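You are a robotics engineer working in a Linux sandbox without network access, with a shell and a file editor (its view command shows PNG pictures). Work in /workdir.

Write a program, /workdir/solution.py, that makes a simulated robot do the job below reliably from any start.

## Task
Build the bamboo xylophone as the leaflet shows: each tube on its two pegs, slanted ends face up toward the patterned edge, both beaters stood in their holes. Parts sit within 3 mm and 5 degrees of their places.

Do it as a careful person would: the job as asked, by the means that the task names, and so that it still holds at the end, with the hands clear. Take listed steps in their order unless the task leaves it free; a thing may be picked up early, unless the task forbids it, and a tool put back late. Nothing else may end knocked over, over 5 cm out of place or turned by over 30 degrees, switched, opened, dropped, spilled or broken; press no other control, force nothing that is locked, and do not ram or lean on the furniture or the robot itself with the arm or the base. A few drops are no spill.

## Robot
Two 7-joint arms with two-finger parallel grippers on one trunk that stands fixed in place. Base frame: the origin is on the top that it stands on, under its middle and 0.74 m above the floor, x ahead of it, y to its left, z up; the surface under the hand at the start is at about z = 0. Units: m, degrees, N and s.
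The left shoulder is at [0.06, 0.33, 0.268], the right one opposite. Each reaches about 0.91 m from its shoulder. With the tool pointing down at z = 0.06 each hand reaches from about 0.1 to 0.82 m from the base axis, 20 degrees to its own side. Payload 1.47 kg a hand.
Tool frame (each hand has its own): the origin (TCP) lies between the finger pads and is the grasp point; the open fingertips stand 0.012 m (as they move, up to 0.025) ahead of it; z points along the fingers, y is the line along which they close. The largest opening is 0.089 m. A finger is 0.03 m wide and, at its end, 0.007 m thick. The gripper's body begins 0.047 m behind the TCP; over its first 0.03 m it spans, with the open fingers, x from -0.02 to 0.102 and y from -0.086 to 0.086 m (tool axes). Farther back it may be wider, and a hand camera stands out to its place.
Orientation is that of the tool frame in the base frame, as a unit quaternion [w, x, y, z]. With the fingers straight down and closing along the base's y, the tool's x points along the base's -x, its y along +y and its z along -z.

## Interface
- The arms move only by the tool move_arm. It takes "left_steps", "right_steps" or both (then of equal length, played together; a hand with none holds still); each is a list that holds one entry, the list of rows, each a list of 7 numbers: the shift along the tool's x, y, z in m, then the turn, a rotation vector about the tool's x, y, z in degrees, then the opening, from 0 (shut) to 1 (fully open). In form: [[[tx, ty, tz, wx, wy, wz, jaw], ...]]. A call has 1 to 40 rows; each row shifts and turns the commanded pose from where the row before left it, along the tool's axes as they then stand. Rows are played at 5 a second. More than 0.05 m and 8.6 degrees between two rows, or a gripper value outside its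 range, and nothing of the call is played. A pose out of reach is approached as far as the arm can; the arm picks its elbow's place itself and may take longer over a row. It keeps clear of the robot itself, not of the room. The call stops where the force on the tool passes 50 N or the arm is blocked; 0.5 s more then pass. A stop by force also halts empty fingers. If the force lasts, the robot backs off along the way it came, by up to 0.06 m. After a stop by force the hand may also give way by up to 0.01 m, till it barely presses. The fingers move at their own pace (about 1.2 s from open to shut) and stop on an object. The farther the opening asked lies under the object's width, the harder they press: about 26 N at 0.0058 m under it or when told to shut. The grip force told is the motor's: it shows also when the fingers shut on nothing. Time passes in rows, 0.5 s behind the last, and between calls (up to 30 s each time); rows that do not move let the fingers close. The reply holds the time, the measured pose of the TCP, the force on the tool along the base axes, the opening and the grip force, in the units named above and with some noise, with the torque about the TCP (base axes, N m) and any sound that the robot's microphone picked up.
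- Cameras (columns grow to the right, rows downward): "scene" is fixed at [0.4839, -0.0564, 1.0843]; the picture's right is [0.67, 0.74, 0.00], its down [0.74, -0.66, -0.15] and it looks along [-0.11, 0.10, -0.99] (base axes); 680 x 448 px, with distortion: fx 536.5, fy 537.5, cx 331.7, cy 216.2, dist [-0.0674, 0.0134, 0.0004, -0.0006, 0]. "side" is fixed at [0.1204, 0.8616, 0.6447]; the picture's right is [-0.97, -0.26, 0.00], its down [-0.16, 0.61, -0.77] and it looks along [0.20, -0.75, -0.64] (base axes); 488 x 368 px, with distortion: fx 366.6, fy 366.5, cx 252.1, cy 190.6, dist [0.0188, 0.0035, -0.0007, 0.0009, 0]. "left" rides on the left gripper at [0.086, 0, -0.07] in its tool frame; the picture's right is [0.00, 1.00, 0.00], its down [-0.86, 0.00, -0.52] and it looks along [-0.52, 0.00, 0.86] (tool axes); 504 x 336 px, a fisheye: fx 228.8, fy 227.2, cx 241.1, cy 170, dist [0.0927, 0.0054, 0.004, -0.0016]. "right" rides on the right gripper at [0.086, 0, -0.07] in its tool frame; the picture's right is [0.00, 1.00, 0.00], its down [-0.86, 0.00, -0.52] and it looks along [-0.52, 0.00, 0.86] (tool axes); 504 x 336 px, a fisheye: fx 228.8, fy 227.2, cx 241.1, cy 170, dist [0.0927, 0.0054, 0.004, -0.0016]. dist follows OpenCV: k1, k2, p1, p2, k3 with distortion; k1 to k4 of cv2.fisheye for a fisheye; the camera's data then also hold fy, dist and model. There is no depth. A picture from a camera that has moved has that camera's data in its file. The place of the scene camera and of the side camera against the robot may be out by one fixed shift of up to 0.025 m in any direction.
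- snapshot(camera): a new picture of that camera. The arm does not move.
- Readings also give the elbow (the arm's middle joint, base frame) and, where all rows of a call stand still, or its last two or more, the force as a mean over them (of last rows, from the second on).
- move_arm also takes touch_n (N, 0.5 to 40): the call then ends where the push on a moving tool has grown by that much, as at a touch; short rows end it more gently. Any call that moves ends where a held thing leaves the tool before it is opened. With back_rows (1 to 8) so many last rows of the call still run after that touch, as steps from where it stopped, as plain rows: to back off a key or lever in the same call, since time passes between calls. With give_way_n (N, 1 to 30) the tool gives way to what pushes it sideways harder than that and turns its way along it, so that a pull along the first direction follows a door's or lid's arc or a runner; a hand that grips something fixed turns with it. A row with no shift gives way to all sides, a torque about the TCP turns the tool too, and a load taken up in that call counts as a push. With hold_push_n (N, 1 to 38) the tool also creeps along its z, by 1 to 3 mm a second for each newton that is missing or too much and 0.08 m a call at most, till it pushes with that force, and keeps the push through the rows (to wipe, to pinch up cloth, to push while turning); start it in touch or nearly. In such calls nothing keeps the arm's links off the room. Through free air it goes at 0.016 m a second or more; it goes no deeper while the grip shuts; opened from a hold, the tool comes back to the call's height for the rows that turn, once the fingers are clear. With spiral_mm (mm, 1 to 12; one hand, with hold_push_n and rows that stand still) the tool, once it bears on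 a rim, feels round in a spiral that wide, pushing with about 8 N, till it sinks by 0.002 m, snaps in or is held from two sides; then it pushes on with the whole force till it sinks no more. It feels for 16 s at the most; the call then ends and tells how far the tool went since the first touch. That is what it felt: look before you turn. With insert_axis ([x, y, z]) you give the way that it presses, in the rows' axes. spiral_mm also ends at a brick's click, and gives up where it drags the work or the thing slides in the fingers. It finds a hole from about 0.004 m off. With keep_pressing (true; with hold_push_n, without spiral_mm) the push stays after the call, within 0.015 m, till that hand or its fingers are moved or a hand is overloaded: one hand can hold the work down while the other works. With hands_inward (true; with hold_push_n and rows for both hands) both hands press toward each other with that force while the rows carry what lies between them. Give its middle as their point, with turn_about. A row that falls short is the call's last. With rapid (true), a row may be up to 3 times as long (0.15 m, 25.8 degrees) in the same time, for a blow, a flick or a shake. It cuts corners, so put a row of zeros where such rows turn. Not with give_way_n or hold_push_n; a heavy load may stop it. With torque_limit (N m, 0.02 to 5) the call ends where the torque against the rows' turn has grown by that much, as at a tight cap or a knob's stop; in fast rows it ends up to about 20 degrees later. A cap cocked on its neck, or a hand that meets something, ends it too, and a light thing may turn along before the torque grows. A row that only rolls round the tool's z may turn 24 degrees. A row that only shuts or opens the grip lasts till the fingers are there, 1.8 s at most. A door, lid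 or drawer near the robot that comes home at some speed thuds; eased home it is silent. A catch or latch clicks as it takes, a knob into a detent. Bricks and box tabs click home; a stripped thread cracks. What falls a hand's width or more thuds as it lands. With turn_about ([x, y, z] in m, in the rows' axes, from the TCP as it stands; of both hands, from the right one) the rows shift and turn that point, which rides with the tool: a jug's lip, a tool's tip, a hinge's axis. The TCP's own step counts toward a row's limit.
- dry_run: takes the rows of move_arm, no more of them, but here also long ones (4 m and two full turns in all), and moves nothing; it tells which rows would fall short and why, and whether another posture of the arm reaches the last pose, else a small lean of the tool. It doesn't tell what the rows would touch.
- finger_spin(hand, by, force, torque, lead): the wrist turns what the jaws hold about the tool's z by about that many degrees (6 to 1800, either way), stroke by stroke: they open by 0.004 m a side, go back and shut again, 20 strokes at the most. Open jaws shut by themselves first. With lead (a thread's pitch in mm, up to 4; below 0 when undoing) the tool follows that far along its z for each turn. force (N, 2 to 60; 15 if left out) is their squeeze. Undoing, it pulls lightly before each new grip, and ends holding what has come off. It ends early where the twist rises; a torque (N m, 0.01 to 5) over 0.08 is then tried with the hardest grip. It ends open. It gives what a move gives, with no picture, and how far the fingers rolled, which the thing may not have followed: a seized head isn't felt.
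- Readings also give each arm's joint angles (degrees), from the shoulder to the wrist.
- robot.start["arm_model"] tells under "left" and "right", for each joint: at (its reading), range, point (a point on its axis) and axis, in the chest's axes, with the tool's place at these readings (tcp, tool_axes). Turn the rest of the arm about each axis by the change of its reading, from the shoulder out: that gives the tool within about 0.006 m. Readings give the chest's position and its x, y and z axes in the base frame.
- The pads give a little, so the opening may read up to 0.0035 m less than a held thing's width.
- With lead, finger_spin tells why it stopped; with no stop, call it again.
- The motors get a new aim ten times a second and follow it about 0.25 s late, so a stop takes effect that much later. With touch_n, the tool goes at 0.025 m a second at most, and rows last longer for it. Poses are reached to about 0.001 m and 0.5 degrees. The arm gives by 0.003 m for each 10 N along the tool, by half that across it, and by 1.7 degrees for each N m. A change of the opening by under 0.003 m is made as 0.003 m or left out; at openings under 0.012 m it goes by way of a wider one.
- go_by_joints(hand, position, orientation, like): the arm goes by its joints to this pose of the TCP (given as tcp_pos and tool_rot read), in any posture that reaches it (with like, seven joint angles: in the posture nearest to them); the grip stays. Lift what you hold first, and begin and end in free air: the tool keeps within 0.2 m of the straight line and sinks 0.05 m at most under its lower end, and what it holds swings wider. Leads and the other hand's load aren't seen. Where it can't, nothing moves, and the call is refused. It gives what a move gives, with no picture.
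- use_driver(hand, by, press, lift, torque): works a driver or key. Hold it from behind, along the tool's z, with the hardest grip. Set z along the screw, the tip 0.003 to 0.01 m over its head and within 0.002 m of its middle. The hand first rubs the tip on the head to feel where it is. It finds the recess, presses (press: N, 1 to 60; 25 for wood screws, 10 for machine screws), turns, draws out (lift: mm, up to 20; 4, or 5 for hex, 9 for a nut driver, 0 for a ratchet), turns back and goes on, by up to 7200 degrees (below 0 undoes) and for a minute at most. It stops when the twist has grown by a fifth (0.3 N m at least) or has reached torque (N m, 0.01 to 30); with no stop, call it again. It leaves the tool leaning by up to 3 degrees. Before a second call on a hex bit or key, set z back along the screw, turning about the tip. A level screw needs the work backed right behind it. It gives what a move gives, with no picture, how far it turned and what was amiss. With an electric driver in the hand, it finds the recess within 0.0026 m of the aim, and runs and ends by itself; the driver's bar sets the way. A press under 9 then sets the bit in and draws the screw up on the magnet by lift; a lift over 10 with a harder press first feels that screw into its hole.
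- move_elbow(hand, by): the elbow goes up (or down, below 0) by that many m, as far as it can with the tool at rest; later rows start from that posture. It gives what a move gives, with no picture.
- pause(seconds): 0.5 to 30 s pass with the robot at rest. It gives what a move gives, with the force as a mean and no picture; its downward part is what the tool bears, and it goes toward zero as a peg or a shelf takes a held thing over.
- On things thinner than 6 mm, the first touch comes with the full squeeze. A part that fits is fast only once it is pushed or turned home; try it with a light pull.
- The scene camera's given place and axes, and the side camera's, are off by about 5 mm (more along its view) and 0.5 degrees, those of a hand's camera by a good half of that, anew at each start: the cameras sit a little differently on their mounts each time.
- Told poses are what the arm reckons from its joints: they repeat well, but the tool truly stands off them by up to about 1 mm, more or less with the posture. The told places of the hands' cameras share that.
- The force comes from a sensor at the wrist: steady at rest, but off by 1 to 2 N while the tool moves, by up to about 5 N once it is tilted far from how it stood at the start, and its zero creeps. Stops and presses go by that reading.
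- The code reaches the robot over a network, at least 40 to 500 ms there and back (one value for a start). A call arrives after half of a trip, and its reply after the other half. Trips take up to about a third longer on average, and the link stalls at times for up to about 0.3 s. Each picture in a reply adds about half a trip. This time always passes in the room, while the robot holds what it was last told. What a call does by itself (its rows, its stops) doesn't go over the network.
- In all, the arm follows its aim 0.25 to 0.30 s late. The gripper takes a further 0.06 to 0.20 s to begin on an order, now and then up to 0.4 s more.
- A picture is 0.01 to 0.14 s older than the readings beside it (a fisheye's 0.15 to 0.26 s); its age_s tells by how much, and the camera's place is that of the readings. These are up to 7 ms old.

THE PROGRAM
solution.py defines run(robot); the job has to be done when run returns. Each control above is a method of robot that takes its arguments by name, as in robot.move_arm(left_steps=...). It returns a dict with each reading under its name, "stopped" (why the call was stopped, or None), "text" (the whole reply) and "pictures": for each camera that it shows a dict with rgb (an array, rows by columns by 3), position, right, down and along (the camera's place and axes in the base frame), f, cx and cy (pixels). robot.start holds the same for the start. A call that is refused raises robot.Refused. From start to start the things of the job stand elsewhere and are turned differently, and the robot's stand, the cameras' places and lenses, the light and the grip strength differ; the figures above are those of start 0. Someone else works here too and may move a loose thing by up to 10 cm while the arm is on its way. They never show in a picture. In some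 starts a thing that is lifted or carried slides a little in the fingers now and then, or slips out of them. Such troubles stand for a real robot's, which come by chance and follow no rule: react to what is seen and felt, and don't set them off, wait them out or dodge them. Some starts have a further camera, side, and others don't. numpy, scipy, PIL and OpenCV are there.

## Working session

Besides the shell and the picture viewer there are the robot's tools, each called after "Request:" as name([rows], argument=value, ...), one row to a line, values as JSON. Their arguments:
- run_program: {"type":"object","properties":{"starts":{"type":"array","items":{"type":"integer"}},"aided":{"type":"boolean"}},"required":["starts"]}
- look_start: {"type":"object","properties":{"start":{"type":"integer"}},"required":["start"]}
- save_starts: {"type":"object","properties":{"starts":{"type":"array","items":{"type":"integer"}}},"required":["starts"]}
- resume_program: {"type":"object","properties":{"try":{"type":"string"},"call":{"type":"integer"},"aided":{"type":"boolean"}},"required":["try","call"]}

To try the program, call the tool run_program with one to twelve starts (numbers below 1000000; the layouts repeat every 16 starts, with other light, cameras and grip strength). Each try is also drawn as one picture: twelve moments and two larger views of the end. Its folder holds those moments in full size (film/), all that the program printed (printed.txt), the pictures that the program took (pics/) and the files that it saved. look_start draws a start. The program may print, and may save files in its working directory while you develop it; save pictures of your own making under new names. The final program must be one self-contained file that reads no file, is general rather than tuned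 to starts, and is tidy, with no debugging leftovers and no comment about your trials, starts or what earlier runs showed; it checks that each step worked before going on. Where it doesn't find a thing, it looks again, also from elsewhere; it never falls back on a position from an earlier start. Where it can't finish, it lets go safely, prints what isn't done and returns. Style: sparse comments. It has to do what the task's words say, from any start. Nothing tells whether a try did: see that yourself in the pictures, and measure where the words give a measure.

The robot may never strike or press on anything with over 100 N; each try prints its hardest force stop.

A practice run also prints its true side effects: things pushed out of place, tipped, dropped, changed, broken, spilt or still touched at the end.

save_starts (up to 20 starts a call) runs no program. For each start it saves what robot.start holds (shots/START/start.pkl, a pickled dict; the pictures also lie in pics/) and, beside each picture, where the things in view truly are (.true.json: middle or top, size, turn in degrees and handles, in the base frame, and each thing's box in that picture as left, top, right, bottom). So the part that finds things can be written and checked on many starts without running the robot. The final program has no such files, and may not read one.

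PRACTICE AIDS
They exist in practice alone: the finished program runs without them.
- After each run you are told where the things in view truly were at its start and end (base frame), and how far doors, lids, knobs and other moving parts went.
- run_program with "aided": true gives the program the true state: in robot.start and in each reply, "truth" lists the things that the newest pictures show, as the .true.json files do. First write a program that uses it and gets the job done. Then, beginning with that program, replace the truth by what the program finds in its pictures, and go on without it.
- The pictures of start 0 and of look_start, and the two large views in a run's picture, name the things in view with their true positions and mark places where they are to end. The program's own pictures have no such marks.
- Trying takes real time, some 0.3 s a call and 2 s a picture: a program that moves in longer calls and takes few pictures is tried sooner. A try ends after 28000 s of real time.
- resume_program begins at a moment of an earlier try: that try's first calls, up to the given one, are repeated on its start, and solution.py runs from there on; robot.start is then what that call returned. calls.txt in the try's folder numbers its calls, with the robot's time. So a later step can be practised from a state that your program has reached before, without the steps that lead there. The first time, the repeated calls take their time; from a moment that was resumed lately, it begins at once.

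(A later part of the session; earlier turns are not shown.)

```bash
cd /workdir && wc -l p*.py && cat p3_motion.py
```

```text
   283 p1_geom.py
   385 p2_vision.py
   267 p3_motion.py
   769 p4_job.py
   434 p4_old.py
    72 p5_dev.py
    43 pt.py
     9 pv.py
  2262 total
# ---------------------------------------------------------------- moving

UPPER_ARM, FOREARM, HAND = np.array([[0.0525, 0, 0.293], [-0.0775, 0, 0.3426], [-0.076, 0, 0.2468]])
JOINT_LOW = np.array([-175, -116, -175, 35, -175, -95, -175])
JOINT_HIGH = np.array([175, 118, 175, 181, 175, 178, 175])
WIDEST = 0.089
TRAVEL_HEIGHT = 0.37
BODY_BOXES = np.array([[[-0.035, -0.055, -0.16], [0.035, 0.055, -0.047]], [[-0.057, -0.02, -0.125], [-0.03, 0.02, -0.082]],
                       [[0.076, -0.018, -0.1], [0.114, 0.018, -0.063]], [[0.035, -0.016, -0.128], [0.085, 0.016, -0.08]]])


class Setback(Exception):
    """A step did not go as planned."""


class Surprise(Exception):
    """A part lies another way than the plan took it to."""


def about_z(angle):
    c, s, o = np.cos(angle), np.sin(angle), 0 * angle
    return np.stack([c, -s, o, s, c, o, o, o, o + 1], -1).reshape(np.shape(angle) + (3, 3))


def about_y(angle):
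    c, s, o = np.cos(angle), np.sin(angle), 0 * angle
    return np.stack([c, o, s, o, o + 1, o, -s, o, c], -1).reshape(np.shape(angle) + (3, 3))


def line_of_poses(a, b, step, angle):
    vector = rotvec(inv(a) @ b)
    count = int(max(norm(b[:3, 3] - a[:3, 3]) / step, norm(vector) / angle)) + 1
    return [shift(t * (b - a)[:3, 3]) @ a @ turn(t * vector) for t in np.arange(1, count + 1) / count]


class Room:
    """Everything to keep clear of, as balls (rows of x, y, z and radius)."""

    def __init__(self, balls):
        self.balls, self.tree, self.wide = balls, cKDTree(balls[:, :3]), balls[balls[:, 3] > 0.03]

    def clearance(self, tool, opening, load=None):
        """The least gap to the hand and to the balls that it holds (given in the tool frame)."""
        boxes = np.vstack([finger_boxes(opening), BODY_BOXES])
        balls = self.balls[self.tree.query_ball_point(apply(tool, [0.02, 0, -0.07]), 0.24)]
        local = ((balls[:, :3] - tool[:3, 3]) @ tool[:3, :3])[:, None]
        gaps = norm(np.maximum(np.maximum(boxes[:, 0] - local, local - boxes[:, 1]), 0), axis=-1) - balls[:, 3:]
        lowest = tool[2, 3] + (boxes * tool[2, :3]).min(1).sum(1).min()
        least = min(gaps.min(initial=0.1), lowest)
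        if load is not None:
            load = np.c_[apply(tool, load[:, :3]), load[:, 3]]
            least = min(least, self.gaps(load).min(), (load[:, 2] - load[:, 3]).min())
        return least

    def gaps(self, balls):
        distance, near = self.tree.query(balls[:, :3], 6)
        wide = norm(balls[:, None, :3] - self.wide[:, :3], axis=-1) - self.wide[:, 3]
        return np.c_[distance - self.balls[near, 3], wide].min(1) - balls[:, 3]

    def spares(self, tool, elbow, wrist):
        """Whether the arm's links keep off the room (the robot keeps off itself)."""
        balls = self.balls[(self.balls[:, 2] > 0.05) & (self.balls[:, 3] < 0.03)]
        flange, top = apply(tool, [[0, 0, -0.17], [0, 0, -0.26]])
        for a, b, radius in ((flange, top, 0.047), (top, wrist, 0.055), (wrist, elbow, 0.07)):
            along = np.clip(dot(balls[:, :3] - a, b - a) / dot(b - a, b - a), 0, 1)[:, None]
            if (norm(a + along * (b - a) - balls[:, :3], axis=1) < radius + balls[:, 3]).any() or b[2] < radius + 0.01:
                return False
        return True


class Arm:
    def __init__(self, robot, name):
        self.robot, self.name = robot, name
        self.side = 1 if name == 'left' else -1
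        self.shoulder = np.array([0.06, 0.33 * self.side, 0.268])
        self.signs = np.array([-self.side, 1] * 3 + [-self.side])
        self.read(robot.start)
        self.aim, self.jaw, self.parked = self.pose, WIDEST, False
        picture = robot.start['pictures'][name]
        self.mount = inv(self.pose) @ frame(picture['position'], picture['right'], np.array(picture['along']))

    def read(self, reply):
        w, x, y, z = reply[self.name + '_tool_rot']
        self.pose = shift(reply[self.name + '_tcp_pos'])
        self.pose[:3, :3] = Rotation.from_quat([x, y, z, w]).as_matrix()
        self.joints = np.array(reply[self.name + '_joint angles'])
        self.opening = reply[self.name + '_gripper_width']
        self.force = np.array(reply[self.name + '_wrist_force'])
        self.reply = reply  #D
        return reply.get('stopped')

    def chain(self, joints):
        """The tool's pose, and each joint's axis and place."""
        angles = np.radians(joints) * self.signs
        turns = about_z(angles), about_y(angles)
        rotation, point, axes, points = np.eye(3), self.shoulder, [], []
        for k, link in enumerate((0 * Z, 0 * Z, UPPER_ARM, FOREARM, 0 * Z, HAND, 0 * Z)):
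            axes.append(rotation[:, 2 - k % 2] * self.signs[k])
            points.append(point)
            rotation = rotation @ turns[k % 2][k]
            point = point + rotation @ link
        pose = shift(point)
        pose[:3, :3] = rotation * (-1, -1, 1)
        return pose, np.array(axes), np.array(points)

    def postures(self, pose):
        """Joint angles that reach a pose, the most natural first."""
        q7 = np.radians(np.tile(np.arange(-174, 175, 1.0), 2))
        hand = pose[:3, :3] @ about_z(-q7 - np.pi)
        wrist = pose[:3, 3] - hand @ HAND - self.shoulder
        upper, fore = norm(UPPER_ARM), norm(FOREARM)
        with np.errstate(invalid='ignore'):
            q4 = np.arccos((dot(wrist, wrist) - upper ** 2 - fore ** 2) / (2 * upper * fore))
            q4 += np.arctan2(UPPER_ARM[0], UPPER_ARM[2]) - np.arctan2(FOREARM[0], FOREARM[2])
            a, b = about_y(-q4) @ UPPER_ARM + FOREARM, np.einsum('nji,nj->ni', hand, wrist)
            q5 = np.arcsin(-b[:, 1] / a[:, 0])
        q5[len(q5) // 2:] = np.pi - q5[len(q5) // 2:]
        q6 = np.arctan2(a[:, 0] * np.cos(q5), a[:, 2]) - np.arctan2(b[:, 0], b[:, 2])
        r = hand @ about_y(-q6) @ about_z(-q5) @ about_y(-q4)
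        q = np.c_[np.arctan2(r[:, 1, 2], r[:, 0, 2]), np.arccos(np.clip(r[:, 2, 2], -1, 1)),
                  np.arctan2(r[:, 2, 1], -r[:, 2, 0]), q4, q5, q6, q7]
        q = wrap(np.degrees(np.vstack([q, q * (1, -1, 1, 1, 1, 1, 1) + np.pi * np.array([1, 0, 1, 0, 0, 0, 0])])) * self.signs)
        q = q[(np.minimum(q - JOINT_LOW, JOINT_HIGH - q) > 2).all(1) & (abs(q[:, [2, 4]]) < 90).all(1)]
        return q[np.argsort(self.strain(q))]

    @staticmethod
    def strain(joints):
        margin = np.minimum(joints - JOINT_LOW, JOINT_HIGH - joints)
        return (np.maximum(20 - margin, 0) ** 2).sum(-1) / 100 + (joints[..., 2] / 60) ** 2 + (joints[..., 4] / 60) ** 2

    def crowding(self, pose):
        """A cost for coming close to the other arm's shoulder."""
        return 60 * max(0.2 - norm((apply(pose, -0.12 * Z) - self.shoulder * (1, -1, 1))[:2]), 0)

    def follow(self, joints, poses, room):
        """The joint angles after the tool has passed through these poses, or None if the arm can't do that."""
        last = self.chain(joints)[0]
        for waypoint in poses:
            for pose in line_of_poses(last, waypoint, 0.04, 12):
                for attempt in range(6):
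                    tool, axes, points = self.chain(joints)
                    error = np.r_[(pose - tool)[:3, 3], np.radians(rotvec(pose @ inv(tool)))]
                    if norm(error) < 0.003:
                        break
                    joints = joints + np.degrees(np.linalg.pinv(np.c_[np.cross(axes, tool[:3, 3] - points), axes].T) @ error)
                if attempt == 5 or (np.minimum(joints - JOINT_LOW, JOINT_HIGH - joints) < 2).any():
                    return None
                if not room.spares(tool, points[3], points[4]):
                    return None
            last = waypoint
        return joints

    def rows(self, poses, step, angle):
        rows, last = [], self.aim
        for waypoint in poses:
            for pose in line_of_poses(last, waypoint, step, angle):
                change = inv(last) @ pose
                rows.append([float(v) for v in (*change[:3, 3], *rotvec(change), self.jaw / WIDEST)])
                last = pose
        return rows

    def can_follow(self, poses):
        try:
            text = self.robot.dry_run(**{self.name + '_steps': [self.rows(poses, 1, 90)]})['text']
        except self.robot.Refused as refusal:
            text = str(refusal)
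        if 'every row is in reach' not in text: print('   dry run:', text[:400])  #D
        return 'every row is in reach' in text

    def play(self, rows, **options):
        self.parked = False
        return self.read(self.robot.move_arm(**{self.name + '_steps': [rows]}, **options))

    def move(self, poses, step=0.035, **options):
        """Goes through the poses in straight lines; returns why it stopped short, if it did."""
        rows, stopped = self.rows(poses, step, 7), None
        for first in range(0, len(rows), 40):
            stopped = stopped or self.play(rows[first:first + 40], **options)
        distance, angle = gap(self.pose, poses[-1])
        MOVES.append((self.name, self.aim, poses[-1], self.pose, stopped, options))  #D
        if (distance > 0.002 or angle > 1) and not options.get('touch_n') == 3: print('   off', show(inv(poses[-1]) @ self.pose), stopped and stopped[:200])  #D
        if not stopped and (distance > 0.012 or angle > 5):
            stopped = 'it fell short'
        self.aim = self.pose if stopped or distance > 0.002 or angle > 1.2 else poses[-1]
        return stopped

    def go(self, poses, **options):
        stopped = self.move(poses, **options)
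        if stopped:
            raise Setback(f'the {self.name} arm stopped: {stopped}')

    def jump(self, pose, joints=None, halve=True):
        """Goes by the joints, which is safe only at the travel height."""
        joints = next(iter(self.postures(pose)), None) if joints is None else joints
        if joints is None or self.pose[2, 3] < TRAVEL_HEIGHT - 0.02:
            return False
        x, y, z, w = Rotation.from_matrix(pose[:3, :3]).as_quat().tolist()
        try:
            reply = self.robot.go_by_joints(hand=self.name, position=pose[:3, 3].tolist(), orientation=[w, x, y, z], like=joints.tolist())
        except self.robot.Refused as refusal:
            print('   refused', show(pose), joints, refusal)  #D
            middle = (self.joints + joints) / 2
            halfway = self.chain(middle)[0]
            halfway[2, 3] = max(halfway[2, 3], TRAVEL_HEIGHT)
            return halve and self.jump(halfway, middle, False) and self.jump(pose, joints, False)
        stopped = self.read(reply)
        self.aim, self.parked = self.pose if stopped or gap(pose, self.pose)[0] > 0.003 else pose, False
        return not stopped

    def grip(self, opening):
        if opening != self.jaw:
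            self.jaw = opening
            self.play(self.rows([self.aim], 1, 1))

    def look(self):
        self.read(self.robot.pause(seconds=0.5))
        picture = self.robot.snapshot(camera=self.name)['pictures'][self.name]
        record(self, picture)  #D
        return View(picture, self.pose, self.opening, self.mount)


def find_routes(arm, joints, room, start, end, opening, load, slack=0):
    """Yields ways from one tool pose to another, low and short ones first, each with the joint angles at its end."""
    least = np.clip(min(room.clearance(pose, opening, load) for pose in (start, end)) - 0.001, -0.002, 0.001)
    a, b = start[:3, 3], end[:3, 3]
    levels = np.unique(np.r_[a[2], b[2], np.arange(min(a[2], b[2]) + 0.025, 0.42, 0.025)])
    swing = wrap(heading(end) - heading(start))
    aside = unit(np.cross(b - a, Z))
    high_ways = []
    for detour, yaw in product((0, 0.07, -0.07, 0.15, -0.15), (swing, swing - 360 * np.sign(swing))):
        lean = rotvec(inv(turn(Z * yaw) @ start) @ end)
        count = int(max((norm(b - a) + 2 * abs(detour)) / 0.025, abs(yaw) / 10, norm(lean) / 8)) + 1
        track = [shift((a + t * (b - a) + np.sin(np.pi * t) * detour * aside) * (1, 1, 0)) @ turn(Z * yaw * t) @ shift(-a) @ start @ turn(t * lean)
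                 for t in np.linspace(0, 1, count + 1)]
        if arm.follow(joints, [shift((a[2] + k / count * (b - a)[2]) * Z) @ pose for k, pose in enumerate(track)], NO_ROOM) is None:
            continue
        margins = np.minimum(least + 0.006 * np.minimum(np.arange(count + 1), np.arange(count, -1, -1)), 0.014) - slack
        free = np.array([[room.clearance(shift(z * Z) @ pose, opening, load) for z in levels] for pose in track]) >= margins[:, None]
        poses = [shift(levels[level] * Z) @ track[k] for k, level in lowest_way(free, levels, *np.searchsorted(levels, (a[2], b[2])))]
        last = arm.follow(joints, poses, room) if poses else None
        if last is not None:
            top = max(pose[2, 3] for pose in poses)
            if top < max(a[2], b[2]) + 0.12:
                yield poses, last
            else:
                high_ways.append((top, poses, last))
    for _, poses, last in sorted(high_ways, key=lambda way: way[0]):
        yield poses, last


def lowest_way(free, levels, first, last):
    """The lowest way through a table of free places (along the track by height), as pairs of indices."""
    ways = {first: (0, [])}
    for k, column in enumerate(free):
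        runs = np.cumsum(~column)
        reached = {}
        for level in np.flatnonzero(column):
            options = [(cost + 3 * abs(levels[level] - levels[old]) + levels[level], way + [(k, old)] + [(k, level)] * int(old != level))
                       for old, (cost, way) in ways.items() if column[old] and runs[old] == runs[level]]
            if options:
                reached[level] = min(options)
        ways = reached
    return ways[last][1] if last in ways else []


NO_ROOM = Room(np.zeros((0, 4)))
```

```bash
cd /workdir && sed -n 1,520p p4_job.py
```

```text
# ---------------------------------------------------------------- the job

ON_TABLE = (4, 4, 0.5, 0.12, 0.12, 2)
# Places of the left hand's camera with the tool's yaw and pitch; those of the right hand are mirrored.
LOOKING_AHEAD = [(0.17, 0.52, 0.5, 0, 18), (0.17, 0.12, 0.5, 0, 18)]
LOOKING_DOWN = [(x, y, 0.48, 90, -31) for x, y in ((0.26, -0.1), (0.46, 0.12), (0.44, 0.42), (0.26, 0.66))]
PITCHES, ROLLS = (0, 15, -15, 30, -30), (0, 8, -8, 16, -16)
PROBES = 0.0013 * np.array([(0, 0), (0, 0), (1, 0), (-1, 0), (0, 1), (0, -1), (2, 0), (-2, 0), (1, 1), (-1, -1), (1, -1), (-1, 1)])
# The robot's own columns, and the far side of the table where other kits lie.
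KEEP_OUT = np.vstack([np.c_[grid([0.06], [-0.33, 0.33], np.arange(0, 0.2, 0.02)), [0.065, *[0.053] * 9] * 2],
                      np.c_[grid([0.06], [-0.33, 0.33], [0.22, 0.26, 0.3]), [0.08] * 6],
                      np.c_[grid([0], [0], np.arange(0, 0.3, 0.03)), [0.055] * 10],
                      np.c_[grid([0.69, 0.74], np.linspace(-0.6, 0.6, 25), [0.02, 0.07, 0.12]), [0.029] * 150]])


def flat(pose):
    return shift(pose[:3, 3] * (1, 1, 0)) @ turn(Z * heading(pose))


def turned(points, step):
    return [shift([x, y, 0]) @ turn(Z * yaw) for x, y in points for yaw in range(0, 360, step)]


def along(origin, axis):
    """A frame with x along an axis and y level."""
    return frame(origin, axis, Z - axis[2] * axis)


def on(base, place):
    return place if base is None else None if base.pose is None else base.pose @ place


def backed_off(tool, distance):
    """The tool moved upward within the plane of its fingers or, if it leans far, straight back."""
    return shift(distance * (-tool[:3, 2] if tilt(tool) < 147 else unit(Z - tool[2, 1] * tool[:3, 1]))) @ tool


class Grasp:
    """A tool pose in a part's stance. The fingertips' lower corner reaches `depth` under the frame `at`."""

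    def __init__(self, at, yaw, pitch, depth, width, awkward=0, slack=0.012, seats=True):
        tips = downward((0.015 * np.sin(np.radians(abs(pitch))) - depth) * Z, yaw, pitch)
        self.pose, self.pivot = at @ tips @ shift(-fingertip(width) * Z), at @ turn(Z * yaw)
        self.width, self.opening, self.release = width, width + slack, width + 0.005
        self.awkward, self.seats = awkward + abs(pitch) / 10 + (0.012 - slack) * 300, seats


def grasps_across(point, width, depth, awkward, seats):
    """Grasps on a rod that lies along x. Those whose roll is in `seats` may take it straight to its seat."""
    for yaw, pitch, roll, slack in product((0, 180), PITCHES, ROLLS, (0.012, 0.006)):
        bite = depth - 0.00035 * max(abs(roll) - 6, 0)
        if bite > 0.002:
            yield Grasp(shift(point) @ turn(X * roll), yaw, pitch, bite, width, awkward + abs(roll) / 8, slack, roll in seats)


class Part:
    """A thing of the job. Its place is kept relative to the base that it sits on, if there is one."""
    spin, least = 1.5, 0.45

    def __init__(self, name, shape, seats=None):
        self.name, self.shape, self.seats = name, shape, seats
        self.place = self.base = None
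        self.last_seen = 0.3 * X

    @property
    def pose(self):
        return on(self.base, self.place)

    def lose(self, why):
        self.put(None)
        raise Setback(f'the {self.name} {why}')

    def put(self, place, base=None):
        self.place, self.base = place, base
        if place is not None:
            self.last_seen = apply(self.pose, self.shape.centre)

    def correct(self, pose):
        self.put(pose if self.base is None else inv(self.base.pose) @ pose, self.base)

    def balls(self, pose=None):
        return np.c_[apply(self.pose if pose is None else pose, self.shape.balls[:, :3]), self.shape.balls[:, 3]]

    def stance(self):
        """The frame that the grasps refer to."""
        return self.pose @ shift(self.shape.centre)

    def laid_flat(self):
        attitude = inv(self.stance()) @ self.pose
        balls = self.balls(attitude)
        return shift((balls[:, 3] - balls[:, 2]).max() * Z) @ attitude

    def showing(self):
        return self.shape

    def play_at_rest(self):
        """A frame on the part, how far it may be off in that frame's axes, and steps to try."""
        return inv(self.pose) @ self.stance(), (4, 4, 0.6, self.spin, 0.4, 3), []

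    def shows_at_rest(self, found):
        return found[0] > self.least

    def play_in_hand(self, pivot, view):
        slides = [(x, 0, z, 0, pitch, 0) for x, z, pitch in product((0.004, -0.004), (0, -0.005), (4, -4, 11, -11))]
        return pivot, (1.5, 0.7, 1.5, self.spin, 2, 1), slides

    def shows_in_hand(self, found):
        return found[0] > 0.2


class Tube(Part):
    depth, spin = PEG_TIP[0] - CUSHION[0], 8

    def stance(self):
        return along(self.pose[:3, 3], self.pose[:3, 0])

    def roll(self):
        return rotvec(inv(self.stance()) @ self.pose)[0]

    def grasps(self):
        yield from grasps_across(0 * X, 2 * TUBE_RADIUS, 0.006, 0, [roll for roll in ROLLS if abs(roll - self.roll()) < 7])
        for x in (0.035, -0.035):
            yield from grasps_across(x * X, 2 * TUBE_RADIUS, 0.006, 2, [])


class Post(Part):
    """A part that stands in holes. Its handles (point, width, depth) are the places to take it by if it has fallen over."""

    def stance(self):
        return super().stance() if tilt(self.pose) < 30 else along(apply(self.pose, self.handles[0][0]), self.pose[:3, 2])

    def grasps(self):
        if tilt(self.pose) < 30:
            yield from self.upright_grasps()
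            return
        _, width, depth = self.handles[0]
        for pitch, slack in product((45, 35, 55), (0.012, 0.006)):
            corner = shift(-0.015 * np.cos(np.radians(pitch)) * X)
            yield Grasp(corner, 0, -pitch, depth, width, (abs(pitch - 45) - pitch) / 10, slack)
        for k, (point, width, depth) in enumerate(self.handles):
            yield from grasps_across(apply(inv(self.stance()) @ self.pose, point), width, depth, k, [])


class Trestle(Post):
    depth = BOARD_TOP - TRESTLE_FOOT
    handles = [((0.07, 0, 0.05), 0.0126, 0.0045), ((-0.07, 0, 0.027), 0.015, 0.0045)]

    def upright_grasps(self):
        for yaw, pitch in product((0, 180), PITCHES):
            yield Grasp(np.eye(4), yaw, pitch, 0.01, 0.0116, yaw == 180)


class Beater(Post):
    depth = BOARD_TOP - BEATER_FOOT
    handles = [(BEATER_HEAD * Z, 0.016, 0.0063), (0.085 * Z, 0.006, 0.004), (0.055 * Z, 0.006, 0.0035), (0.025 * Z, 0.006, 0.0025)]
    head = head_shape()

    def upright_grasps(self):
        for yaw, pitch in product(range(0, 360, 45), PITCHES):
            yield Grasp(np.eye(4), yaw, pitch, 0.007, 0.016)

    def foot_height(self):
        return apply(self.pose, BEATER_FOOT * Z)[2]

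    def in_hole(self):
        return tilt(self.pose) < 30 and self.foot_height() < BOARD_TOP - self.depth / 2

    def showing(self):
        return self.head if self.in_hole() else self.shape

    def play_at_rest(self):
        if not self.in_hole():
            return super().play_at_rest()
        return shift(0.0125 * Z), (0.1, 0.1, 0.01, 4, 4, 0.01), grid([0], [0], [0], [-5, 0, 5], [-5, 0, 5], [0])

    def shows_at_rest(self, found):
        return found[int(self.in_hole())] > self.least

    def play_in_hand(self, pivot, view):
        """One picture doesn't tell how far off so small a thing is, so that distance is kept."""
        head = centres(self.shape, self.pose)
        slides = grid([-0.004, 0, 0.004], [0], [0], [0], [-11, -5, 0, 5, 11], [0])
        return inv(self.pose) @ frame(head, view.tool[:3, 0], head - view.eye), (2, 0.7, 0.01, 1, 2, 1), slides

    def shows_in_hand(self, found):
        return found[1 if self.in_hole() else 2] > 0.3

    def feel(self, eye):
        """Corrects the distance from the camera by the height at which the foot has met the board or the hole's floor."""
        height, sight = self.foot_height(), unit(centres(self.shape, self.pose) - eye)
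        level = BEATER_FOOT if self.in_hole() else np.clip(height, BOARD_TOP - 0.003, BOARD_TOP)
        print('   felt', height * 1000, level * 1000)  #D
        self.put(shift(sight * np.clip(level - height, -0.007, 0.007) * sight[2] / max(sight[2] ** 2, 0.25)) @ self.pose)


class Hold:
    """A part in a hand: its pose in the tool frame, and where it came from."""

    def __init__(self, part, arm, grasp):
        self.part, self.arm, self.grasp = part, arm, grasp
        self.origin = part.place, part.base
        self.pivot = inv(part.pose) @ part.stance() @ grasp.pivot
        self.pose = inv(arm.pose) @ part.pose
        self.pose[1, 3] -= (inv(arm.pose) @ part.stance() @ grasp.pose)[1, 3]

    def take(self, pose):
        self.pose = inv(self.arm.pose) @ pose
        self.part.put(pose)

    def tool_at(self, pose):
        return pose @ inv(self.pose)


class Job:
    def __init__(self, robot):
        self.arms, self.refusal = [Arm(robot, 'right'), Arm(robot, 'left')], robot.Refused
        self.board, self.stand = Part('board', board_shape()), Part('stand', stand_shape())
        self.stand.least = 0.33
        rails = [frame(np.r_[np.mean(holes, 0), 0], np.r_[np.subtract(*holes[::-1]), 0], Z) for holes in LEG_HOLES]
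        pegs = [frame(apply(rails[0], [x, 0, z + TUBE_RADIUS]) * (1, 0, 1), -Y, Z) for x, z in zip(PEG_X, CUSHION)]
        trestle_seats = {self.board: rails, self.stand: turned(STAND_TRESTLES, 180)}
        beater_seats = {self.board: turned(BEATER_HOLES, 45), self.stand: turned(STAND_BEATERS, 45)}
        self.trestles = [Trestle(f'trestle {k + 1}', trestle_shape(), trestle_seats) for k in range(2)]
        self.tubes = [Tube(f'{NAMES[k]} tube', tube_shape(k), {self.board: [pegs[k]], self.stand: []}) for k in range(8)]
        self.beaters = [Beater(f'beater {k + 1}', beater_shape(), beater_seats) for k in range(2)]
        self.parts = self.trestles + self.tubes + self.beaters
        self.fixed, self.hold, self.surveys, self.calibrated, self.failed = KEEP_OUT, None, 0, False, []
        self.tries = iter(range(60))

    def room(self, without=None):
        things = [self.board, self.stand] + self.parts
        return Room(np.vstack([self.fixed] + [p.balls() for p in things if p.pose is not None and p is not without]))

    def rods(self, *without):
        return np.vstack([NO_RODS] + [placed_rods(p.shape, p.pose) for p in self.parts if p.pose is not None and p not in without])

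    def members(self, base):
        return [p for p in self.parts if p.base is base]

    def to_do(self):
        return [p for p in self.parts if p.base is not self.board]

    # ---- getting about

    def rise(self, arm):
        """Lifts the empty hand to the travel height: by a planned way or, failing that, gently up and inward."""
        if arm.pose[2, 3] > TRAVEL_HEIGHT - 0.005:
            return
        room = self.room()
        for way in self.ways_down(arm, arm.aim, room, arm.jaw, strict=False):
            if arm.follow(arm.joints, way[::-1], room) is not None and arm.can_follow(way[::-1]):
                arm.move(way[::-1])
                break
        for entry in self.entries(arm, arm.aim):
            if arm.pose[2, 3] < TRAVEL_HEIGHT - 0.005:
                print('   no planned way up')  #D
                arm.move([backed_off(arm.aim, 0.03), entry], touch_n=8)
        if arm.pose[2, 3] < TRAVEL_HEIGHT - 0.02:
            raise Setback(f'the {arm.name} arm could not be lifted')

    def take_turn(self, arm):
        """Parks the other arm and lifts this one to the travel height."""
        for other in self.arms:
            self.rise(other)
            if other is not arm and not other.parked:
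                other.parked = other.jump(downward((0, 0.8 * other.side, 0.45), 180 + 97 * other.side))

    @staticmethod
    def entries(arm, pose):
        """Poses at the travel height from which to go down to this one."""
        out = (pose[:3, 3] - arm.shoulder) * (1, 1, 0)
        for inward, sideways in ((0, 0), (0.06, 0), (0.03, 0.07), (0.03, -0.07), (0.14, 0), (-0.06, 0)):
            place = (np.clip(norm(out), 0.22, 0.56) - inward) * unit(out) + sideways * np.cross(Z, unit(out))
            yield shift(place - out + (TRAVEL_HEIGHT - pose[2, 3]) * Z) @ pose

    def ways_down(self, arm, pose, room, opening, strict=True):
        """Yields clear ways from the travel height to a pose, first those that end in a long straight descent."""
        least = min(0.008, room.clearance(pose, opening) - 0.001)
        for above, entry in product((0.06, 0.15, 0.02, 0), self.entries(arm, pose)) if least > 0.002 or not strict else ():
            way = [entry, backed_off(pose, min(above, entry[2, 3] - pose[2, 3])), pose]
            poses = line_of_poses(*way[:2], 0.02, 10) + line_of_poses(*way[1:], 0.02, 10)
            if all(room.clearance(p, opening) >= least for p in poses):
                yield way

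    def ways_to(self, arm, pose, opening):
        """Yields ways down to a pose, with the joint angles at their top and at their end."""
        room = self.room()
        for way in self.ways_down(arm, pose, room, opening):
            for joints in arm.postures(way[0])[:16:15]:
                last = arm.follow(joints, way, room)
                if last is not None:
                    yield way, joints, last

    def visit(self, arm, pose):
        """Takes the empty hand to a pose and returns the views from the travel height and from there."""
        self.take_turn(arm)
        for way, joints, _ in islice(self.ways_to(arm, pose, arm.jaw), 4):
            if arm.jump(way[0], joints) and arm.can_follow(way):
                high = arm.look()
                arm.move(way)
                return [high, arm.look()]
        return []

    def look_closely(self, arm, point):
        """Looks at a place from two opposite sides, each time from high up and from near by."""
        arm.grip(WIDEST)
        room, out, options = self.room(), (point - arm.shoulder) * (1, 1, 0), []
        middle = point - unit(out) * (norm(out) - np.clip(norm(out), 0.27, 0.55))
        for height, yaw in product((0.14, 0.18, 0.22), range(0, 180, 30)):
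            pair = [downward(middle + height * Z, yaw + side) for side in (0, 180)]
            options.append((height - min(min(room.clearance(p, WIDEST) for p in pair), 0.05) * 2, pair))
        for _, pair in sorted(options, key=lambda option: option[0]):
            if all(next(self.ways_to(arm, pose, WIDEST), None) for pose in pair):
                break
        return [self.visit(arm, pose) for pose in pair]

    def survey(self, viewpoints=LOOKING_DOWN):
        """Looks over the whole table, each time from somewhat other places."""
        views, offset = {}, [(0, 0, 0), (0.03, 0.1, 0), (-0.05, -0.06, 0)][self.surveys % 3]
        self.surveys += 1
        for arm in self.arms:
            self.take_turn(arm)
            arm.grip(WIDEST)
            views[arm] = []
            for *eye, yaw, pitch in viewpoints:
                tool = downward(0 * Z, yaw * arm.side, pitch)
                if arm.jump(shift(np.add(eye, offset) * (1, arm.side, 1) - apply(tool, [0.086, 0, -0.07])) @ tool):
                    views[arm].append(arm.look())
        return views

    # ---- finding things

    def check_base(self, base, views, bare=True):
        """Corrects the pose of the board or the stand, first with what sits on it, then bare; tells whether it shows there.

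        Its bare edges can mislead, so the second fit may take it far only where its holes show.
        """
        members, shows = self.members(base), False
        for pieces in (members, []) if bare and members else (members,):
            pose, found = fit(base.shape, flat(base.pose), views, ON_TABLE, self.rods(*pieces), [(p.shape, p.place) for p in pieces],
                              reaches=(3, 2, 2) if shows else (6, 4, 2, 2))
            print('   base', base.name, len(pieces), show(inv(base.pose) @ pose), found)  #D
            if found[0] > base.least and (not shows or found[1] > 0.25 or gap(base.pose, pose)[0] < 0.0017):
                base.put(pose)
                shows = True
        return shows

    def find_base(self, base, views, strictness=1):
        if base.place is not None and self.check_base(base, views):
            return True
        members = [(p.shape, p.place) for p in self.members(base)]
        for score, pose in search_level(combined(base.shape, members), views, BOARD_TOP, 0.015):
            fits = [fit(base.shape, pose @ turn(Z * yaw), views, (8, 8, 1, 0.2, 0.2, 4), members=members) for yaw in (0, 180)]
            pose, found = max(fits, key=lambda item: item[1].sum())
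            print('   found', base.name, round(score, 2), show(pose), found, fits[0][1], fits[1][1])  #D
            if score > 0.3 and found[0] > strictness * base.least:
                base.put(flat(pose))
                return True
        return False

    def check_part(self, part, views, twisted=False):
        """Corrects the pose of a part that is at rest; tells whether it still shows there."""
        (pivot, spreads, steps), seated = part.play_at_rest(), part.base is self.board
        starts = [part.pose] + [nudged(part.pose, pivot, step) for step in steps]
        if twisted:
            starts += list(part.stance() @ twists(part.shape, range(0, 360, 45)))
        pose, found = track(part.showing(), starts, views, spreads, self.rods(part), pivot)
        moved = norm(centres(part.shape, pose - part.pose))
        print('   check', part.name, show(inv(part.pose @ pivot) @ pose @ pivot), found, centres(part.shape, pose - part.pose) * 1000)  #D
        if not part.shows_at_rest(found) or moved > (0.005 if seated and part not in self.beaters else 0.025):
            return False
        if not seated:
            part.correct(pose)
        elif part in self.beaters and moved > 0.0035:
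            print(f'the {part.name} leans')
            part.put(pose)
        return True

    def find_tube(self, tube, views):
        for score, pose in search_level(tube.shape, views, TUBE_RADIUS, 0.004)[:1]:
            fits = [fit(tube.shape, pose @ turn(Z * yaw), views, (4, 4, 0.5, 10, 0.3, 3)) for yaw in (0, 180)]
            pose, found = max(fits, key=lambda item: item[1][2])
            print('   found', tube.name, round(score, 2), show(pose), found)  #D
            if score > 0.6 and found[0] > 0.45:
                tube.put(pose)

    def locate(self, part, views):
        """Finds a part wherever and however it lies, which may be in its seat."""
        part.put(None)
        shape, others = part.shape, self.rods()
        for score, pose in search_fallen(shape, views, others, part.last_seen, 0.15):
            print('   candidate', part.name, round(score, 2), show(pose))  #D
            middle = apply(pose, shape.centre)
            if score < 0.3:
                break
            arm = min(self.arms, key=lambda arm: abs(norm((middle - arm.shoulder)[:2]) - 0.38))
            close = sum(self.look_closely(arm, middle), []) or views
            for score, pose in search_fallen(shape, close, others, middle, 0.02, 20000)[:1]:
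                pose, found = track(shape, pose @ twists(shape, range(0, 360, 30)), close, (3, 3, 3, 8, 8, 8), others)
                print('   located', part.name, round(score, 2), show(pose), 'tilt %.0f' % tilt(pose), found)  #D
                if found[1] > 0.65 and part in self.beaters and self.stands_in_hole(part, pose, close):
                    return
                if score > 0.4 and found[0] > 0.65 and found[1] > 0.25:
                    part.put(pose)
                    for seat in self.free_seats(part, self.board):
                        seen, meant = (apply(p, np.vstack([shape.centre, shape.feet])) for p in (pose, self.board.pose @ seat))
                        if norm(seen - meant, axis=1).max() < 0.006:
                            part.put(seat, self.board)
                    return

    def stands_in_hole(self, beater, pose, views):
        """A stick hardly shows on bamboo or under its head, so a head over a hole is taken to stand in it."""
        for base, holes in ((self.board, BEATER_HOLES), (self.stand, STAND_BEATERS)):
            for place in shift(np.c_[holes, [0, 0]]):
                if norm(centres(beater.shape, pose - base.pose @ place)) < 0.018:
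                    beater.put(place, base)
                    if self.check_part(beater, views):
                        return True
        beater.put(None)
        return False

    def calibrate(self, arm, views):
        """Learns from the board how the camera sits on its mount."""
        visits = self.look_closely(arm, self.board.last_seen - 0.008 * Z)
        mount, pose, found = calibrate(self.board.shape, self.board.pose, arm.mount, [[v] for v in views] + list(zip(*visits)))
        print('   mount', arm.name, show(inv(arm.mount) @ mount), show(pose), found)  #D
        if found < 0.6 or not all(visits):
            raise Setback(f'the {arm.name} camera could not be calibrated')
        arm.mount = mount
        self.board.put(flat(pose))
        for view in sum(visits, views):
            view.remount(mount)
        return sum(visits, [])

    def get_to_know(self):
        surveyed, leaflet = self.survey(LOOKING_AHEAD + LOOKING_DOWN), Part('leaflet', leaflet_shape())
        views = {arm: [view for view in surveyed[arm] if tilt(view.camera) > 160] for arm in self.arms}
        every = sum(views.values(), [])
        for part, (x, y) in zip(self.trestles + self.beaters, STAND_TRESTLES + STAND_BEATERS):
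            part.place, part.base = shift([x, y, 0]), self.stand
        for base in (self.stand, self.board):
            if not self.find_base(base, every, strictness=0.5):
                raise Setback(f'the {base.name} was not found')
        taken = np.vstack([self.board.balls(), self.stand.balls()])[:, :3]
        self.fixed = np.vstack([KEEP_OUT] + [leaflet.balls(pose) for pose in find_leaflets(leaflet.shape, sum(surveyed.values(), []), taken)])
        for arm in self.arms[::-1]:
            every += self.calibrate(arm, views[arm])
        if not self.find_base(self.stand, every):
            raise Setback('the stand was not found')
        self.calibrated = True
        for tube in self.tubes:
            self.find_tube(tube, every)
        for tube in self.tubes:
            if tube.pose is None:
                self.locate(tube, every)

    def take_stock(self):
        """Finds again whatever is not where it is thought to be."""
        views = sum(self.survey().values(), [])
        if not self.find_base(self.board, views):
            raise Setback('the board was not found')
        self.find_base(self.stand, views)
        covered = self.trestles if any(tube.base is self.board for tube in self.tubes) else []
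        lost = [p for p in self.parts if p not in covered and (p.pose is None or not self.check_part(p, views))]
        for part in lost:
            part.put(None)
        for part in lost:
            self.locate(part, views)

    # ---- planning

    def free_seats(self, part, base):
        twins = [p.pose for p in self.parts if p is not part and p.seats is part.seats and p.pose is not None]
        return [seat for seat in part.seats[base] if all(gap(base.pose @ seat, twin)[0] > 0.02 for twin in twins)]

    def free_spots(self, part):
        """Roomy places on the table from which a part can be taken straight to its seat."""
        room, seat, options = self.room(part), self.board.pose @ self.free_seats(part, self.board)[0], []
        lying = part.laid_flat()
        tool = lying @ inv(part.pose) @ part.stance() @ next(part.grasps()).pose
        arms = [arm for arm in self.arms if len(arm.postures(seat @ downward(0.05 * Z, 0)))] or self.arms
        for spot in turned(grid(np.arange(0.14, 0.5, 0.03), np.arange(-0.6, 0.61, 0.03)), 45):
            reach = {arm: norm((spot[:3, 3] - arm.shoulder)[:2]) for arm in self.arms}
            if any(0.24 < reach[arm] < 0.62 for arm in arms) and min(reach.values()) > 0.2:
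                space = min(room.gaps(part.balls(spot @ lying)).min(), room.clearance(spot @ shift(0.03 * Z) @ tool, 0.03), 0.03)
                if space > 0.014 and np.greater(gap(spot, part.stance()), (0.03, 30)).any():
                    options.append((gap(spot, part.pose)[0] + gap(spot, seat)[0] / 2 - 15 * space, spot))
        spots = []
        for _, spot in sorted(options, key=lambda option: option[0]):
            if len(spots) < 24 and all(np.greater(gap(spot, other), (0.05, 80)).any() for other in spots):
                spots += [spot] * any(len(arm.postures(spot @ tool)) for arm in arms)
        return [spot @ lying for spot in spots]

    def picks(self, part, grasps):
        """The grasps that an arm can reach, each with its cost, the arm and the joint angles, the best first."""
        room, picks = self.room(part), []
        for grasp in grasps:
            tool = part.stance() @ grasp.pose
            space = [room.clearance(backed_off(tool, distance), grasp.opening) for distance in (0.003, 0.05)]
            for arm in self.arms if min(space) > 0.001 else []:
                failures = sum(p is part and a is arm and np.allclose(g.pose, grasp.pose) for p, a, g in self.failed)
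                for joints in arm.postures(tool)[:1]:
                    cramped = max(0.02 - space[1], 0) * 150 + arm.crowding(tool)
                    picks.append((grasp.awkward + cramped + arm.strain(joints) + 0.3 * arm.parked + 2 * failures, arm, grasp, joints))
        return sorted(picks, key=lambda pick: pick[0])

    def hidden(self, beater, pose, camera):
        """Whether something stands between a camera and the hole that a beater is to go into."""
        rods = self.rods(beater)
        hole, eye = apply(pose, BOARD_TOP * Z), camera[:3, 3] + beater.depth * Z
        return (segment_gap(hole, eye, rods[:, :3], rods[:, 3:6]) < rods[:, 6] + 0.008).any()

    def plans(self, part, places, base):
        """Yields an arm, a grasp, the way down to it with its first posture, and a place that can be reached with it."""
        room, options, tried, above = self.room(part), [], [], shift((part.depth + 0.015) * Z)
        picks = self.picks(part, [grasp for grasp in part.grasps() if grasp.seats or base is None])
        for arm in self.arms:
            for cost, _, grasp, first in [pick for pick in picks if pick[1] is arm][:24]:
                hold = inv(part.pose) @ part.stance() @ grasp.pose
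                for k, place in enumerate(places):
```

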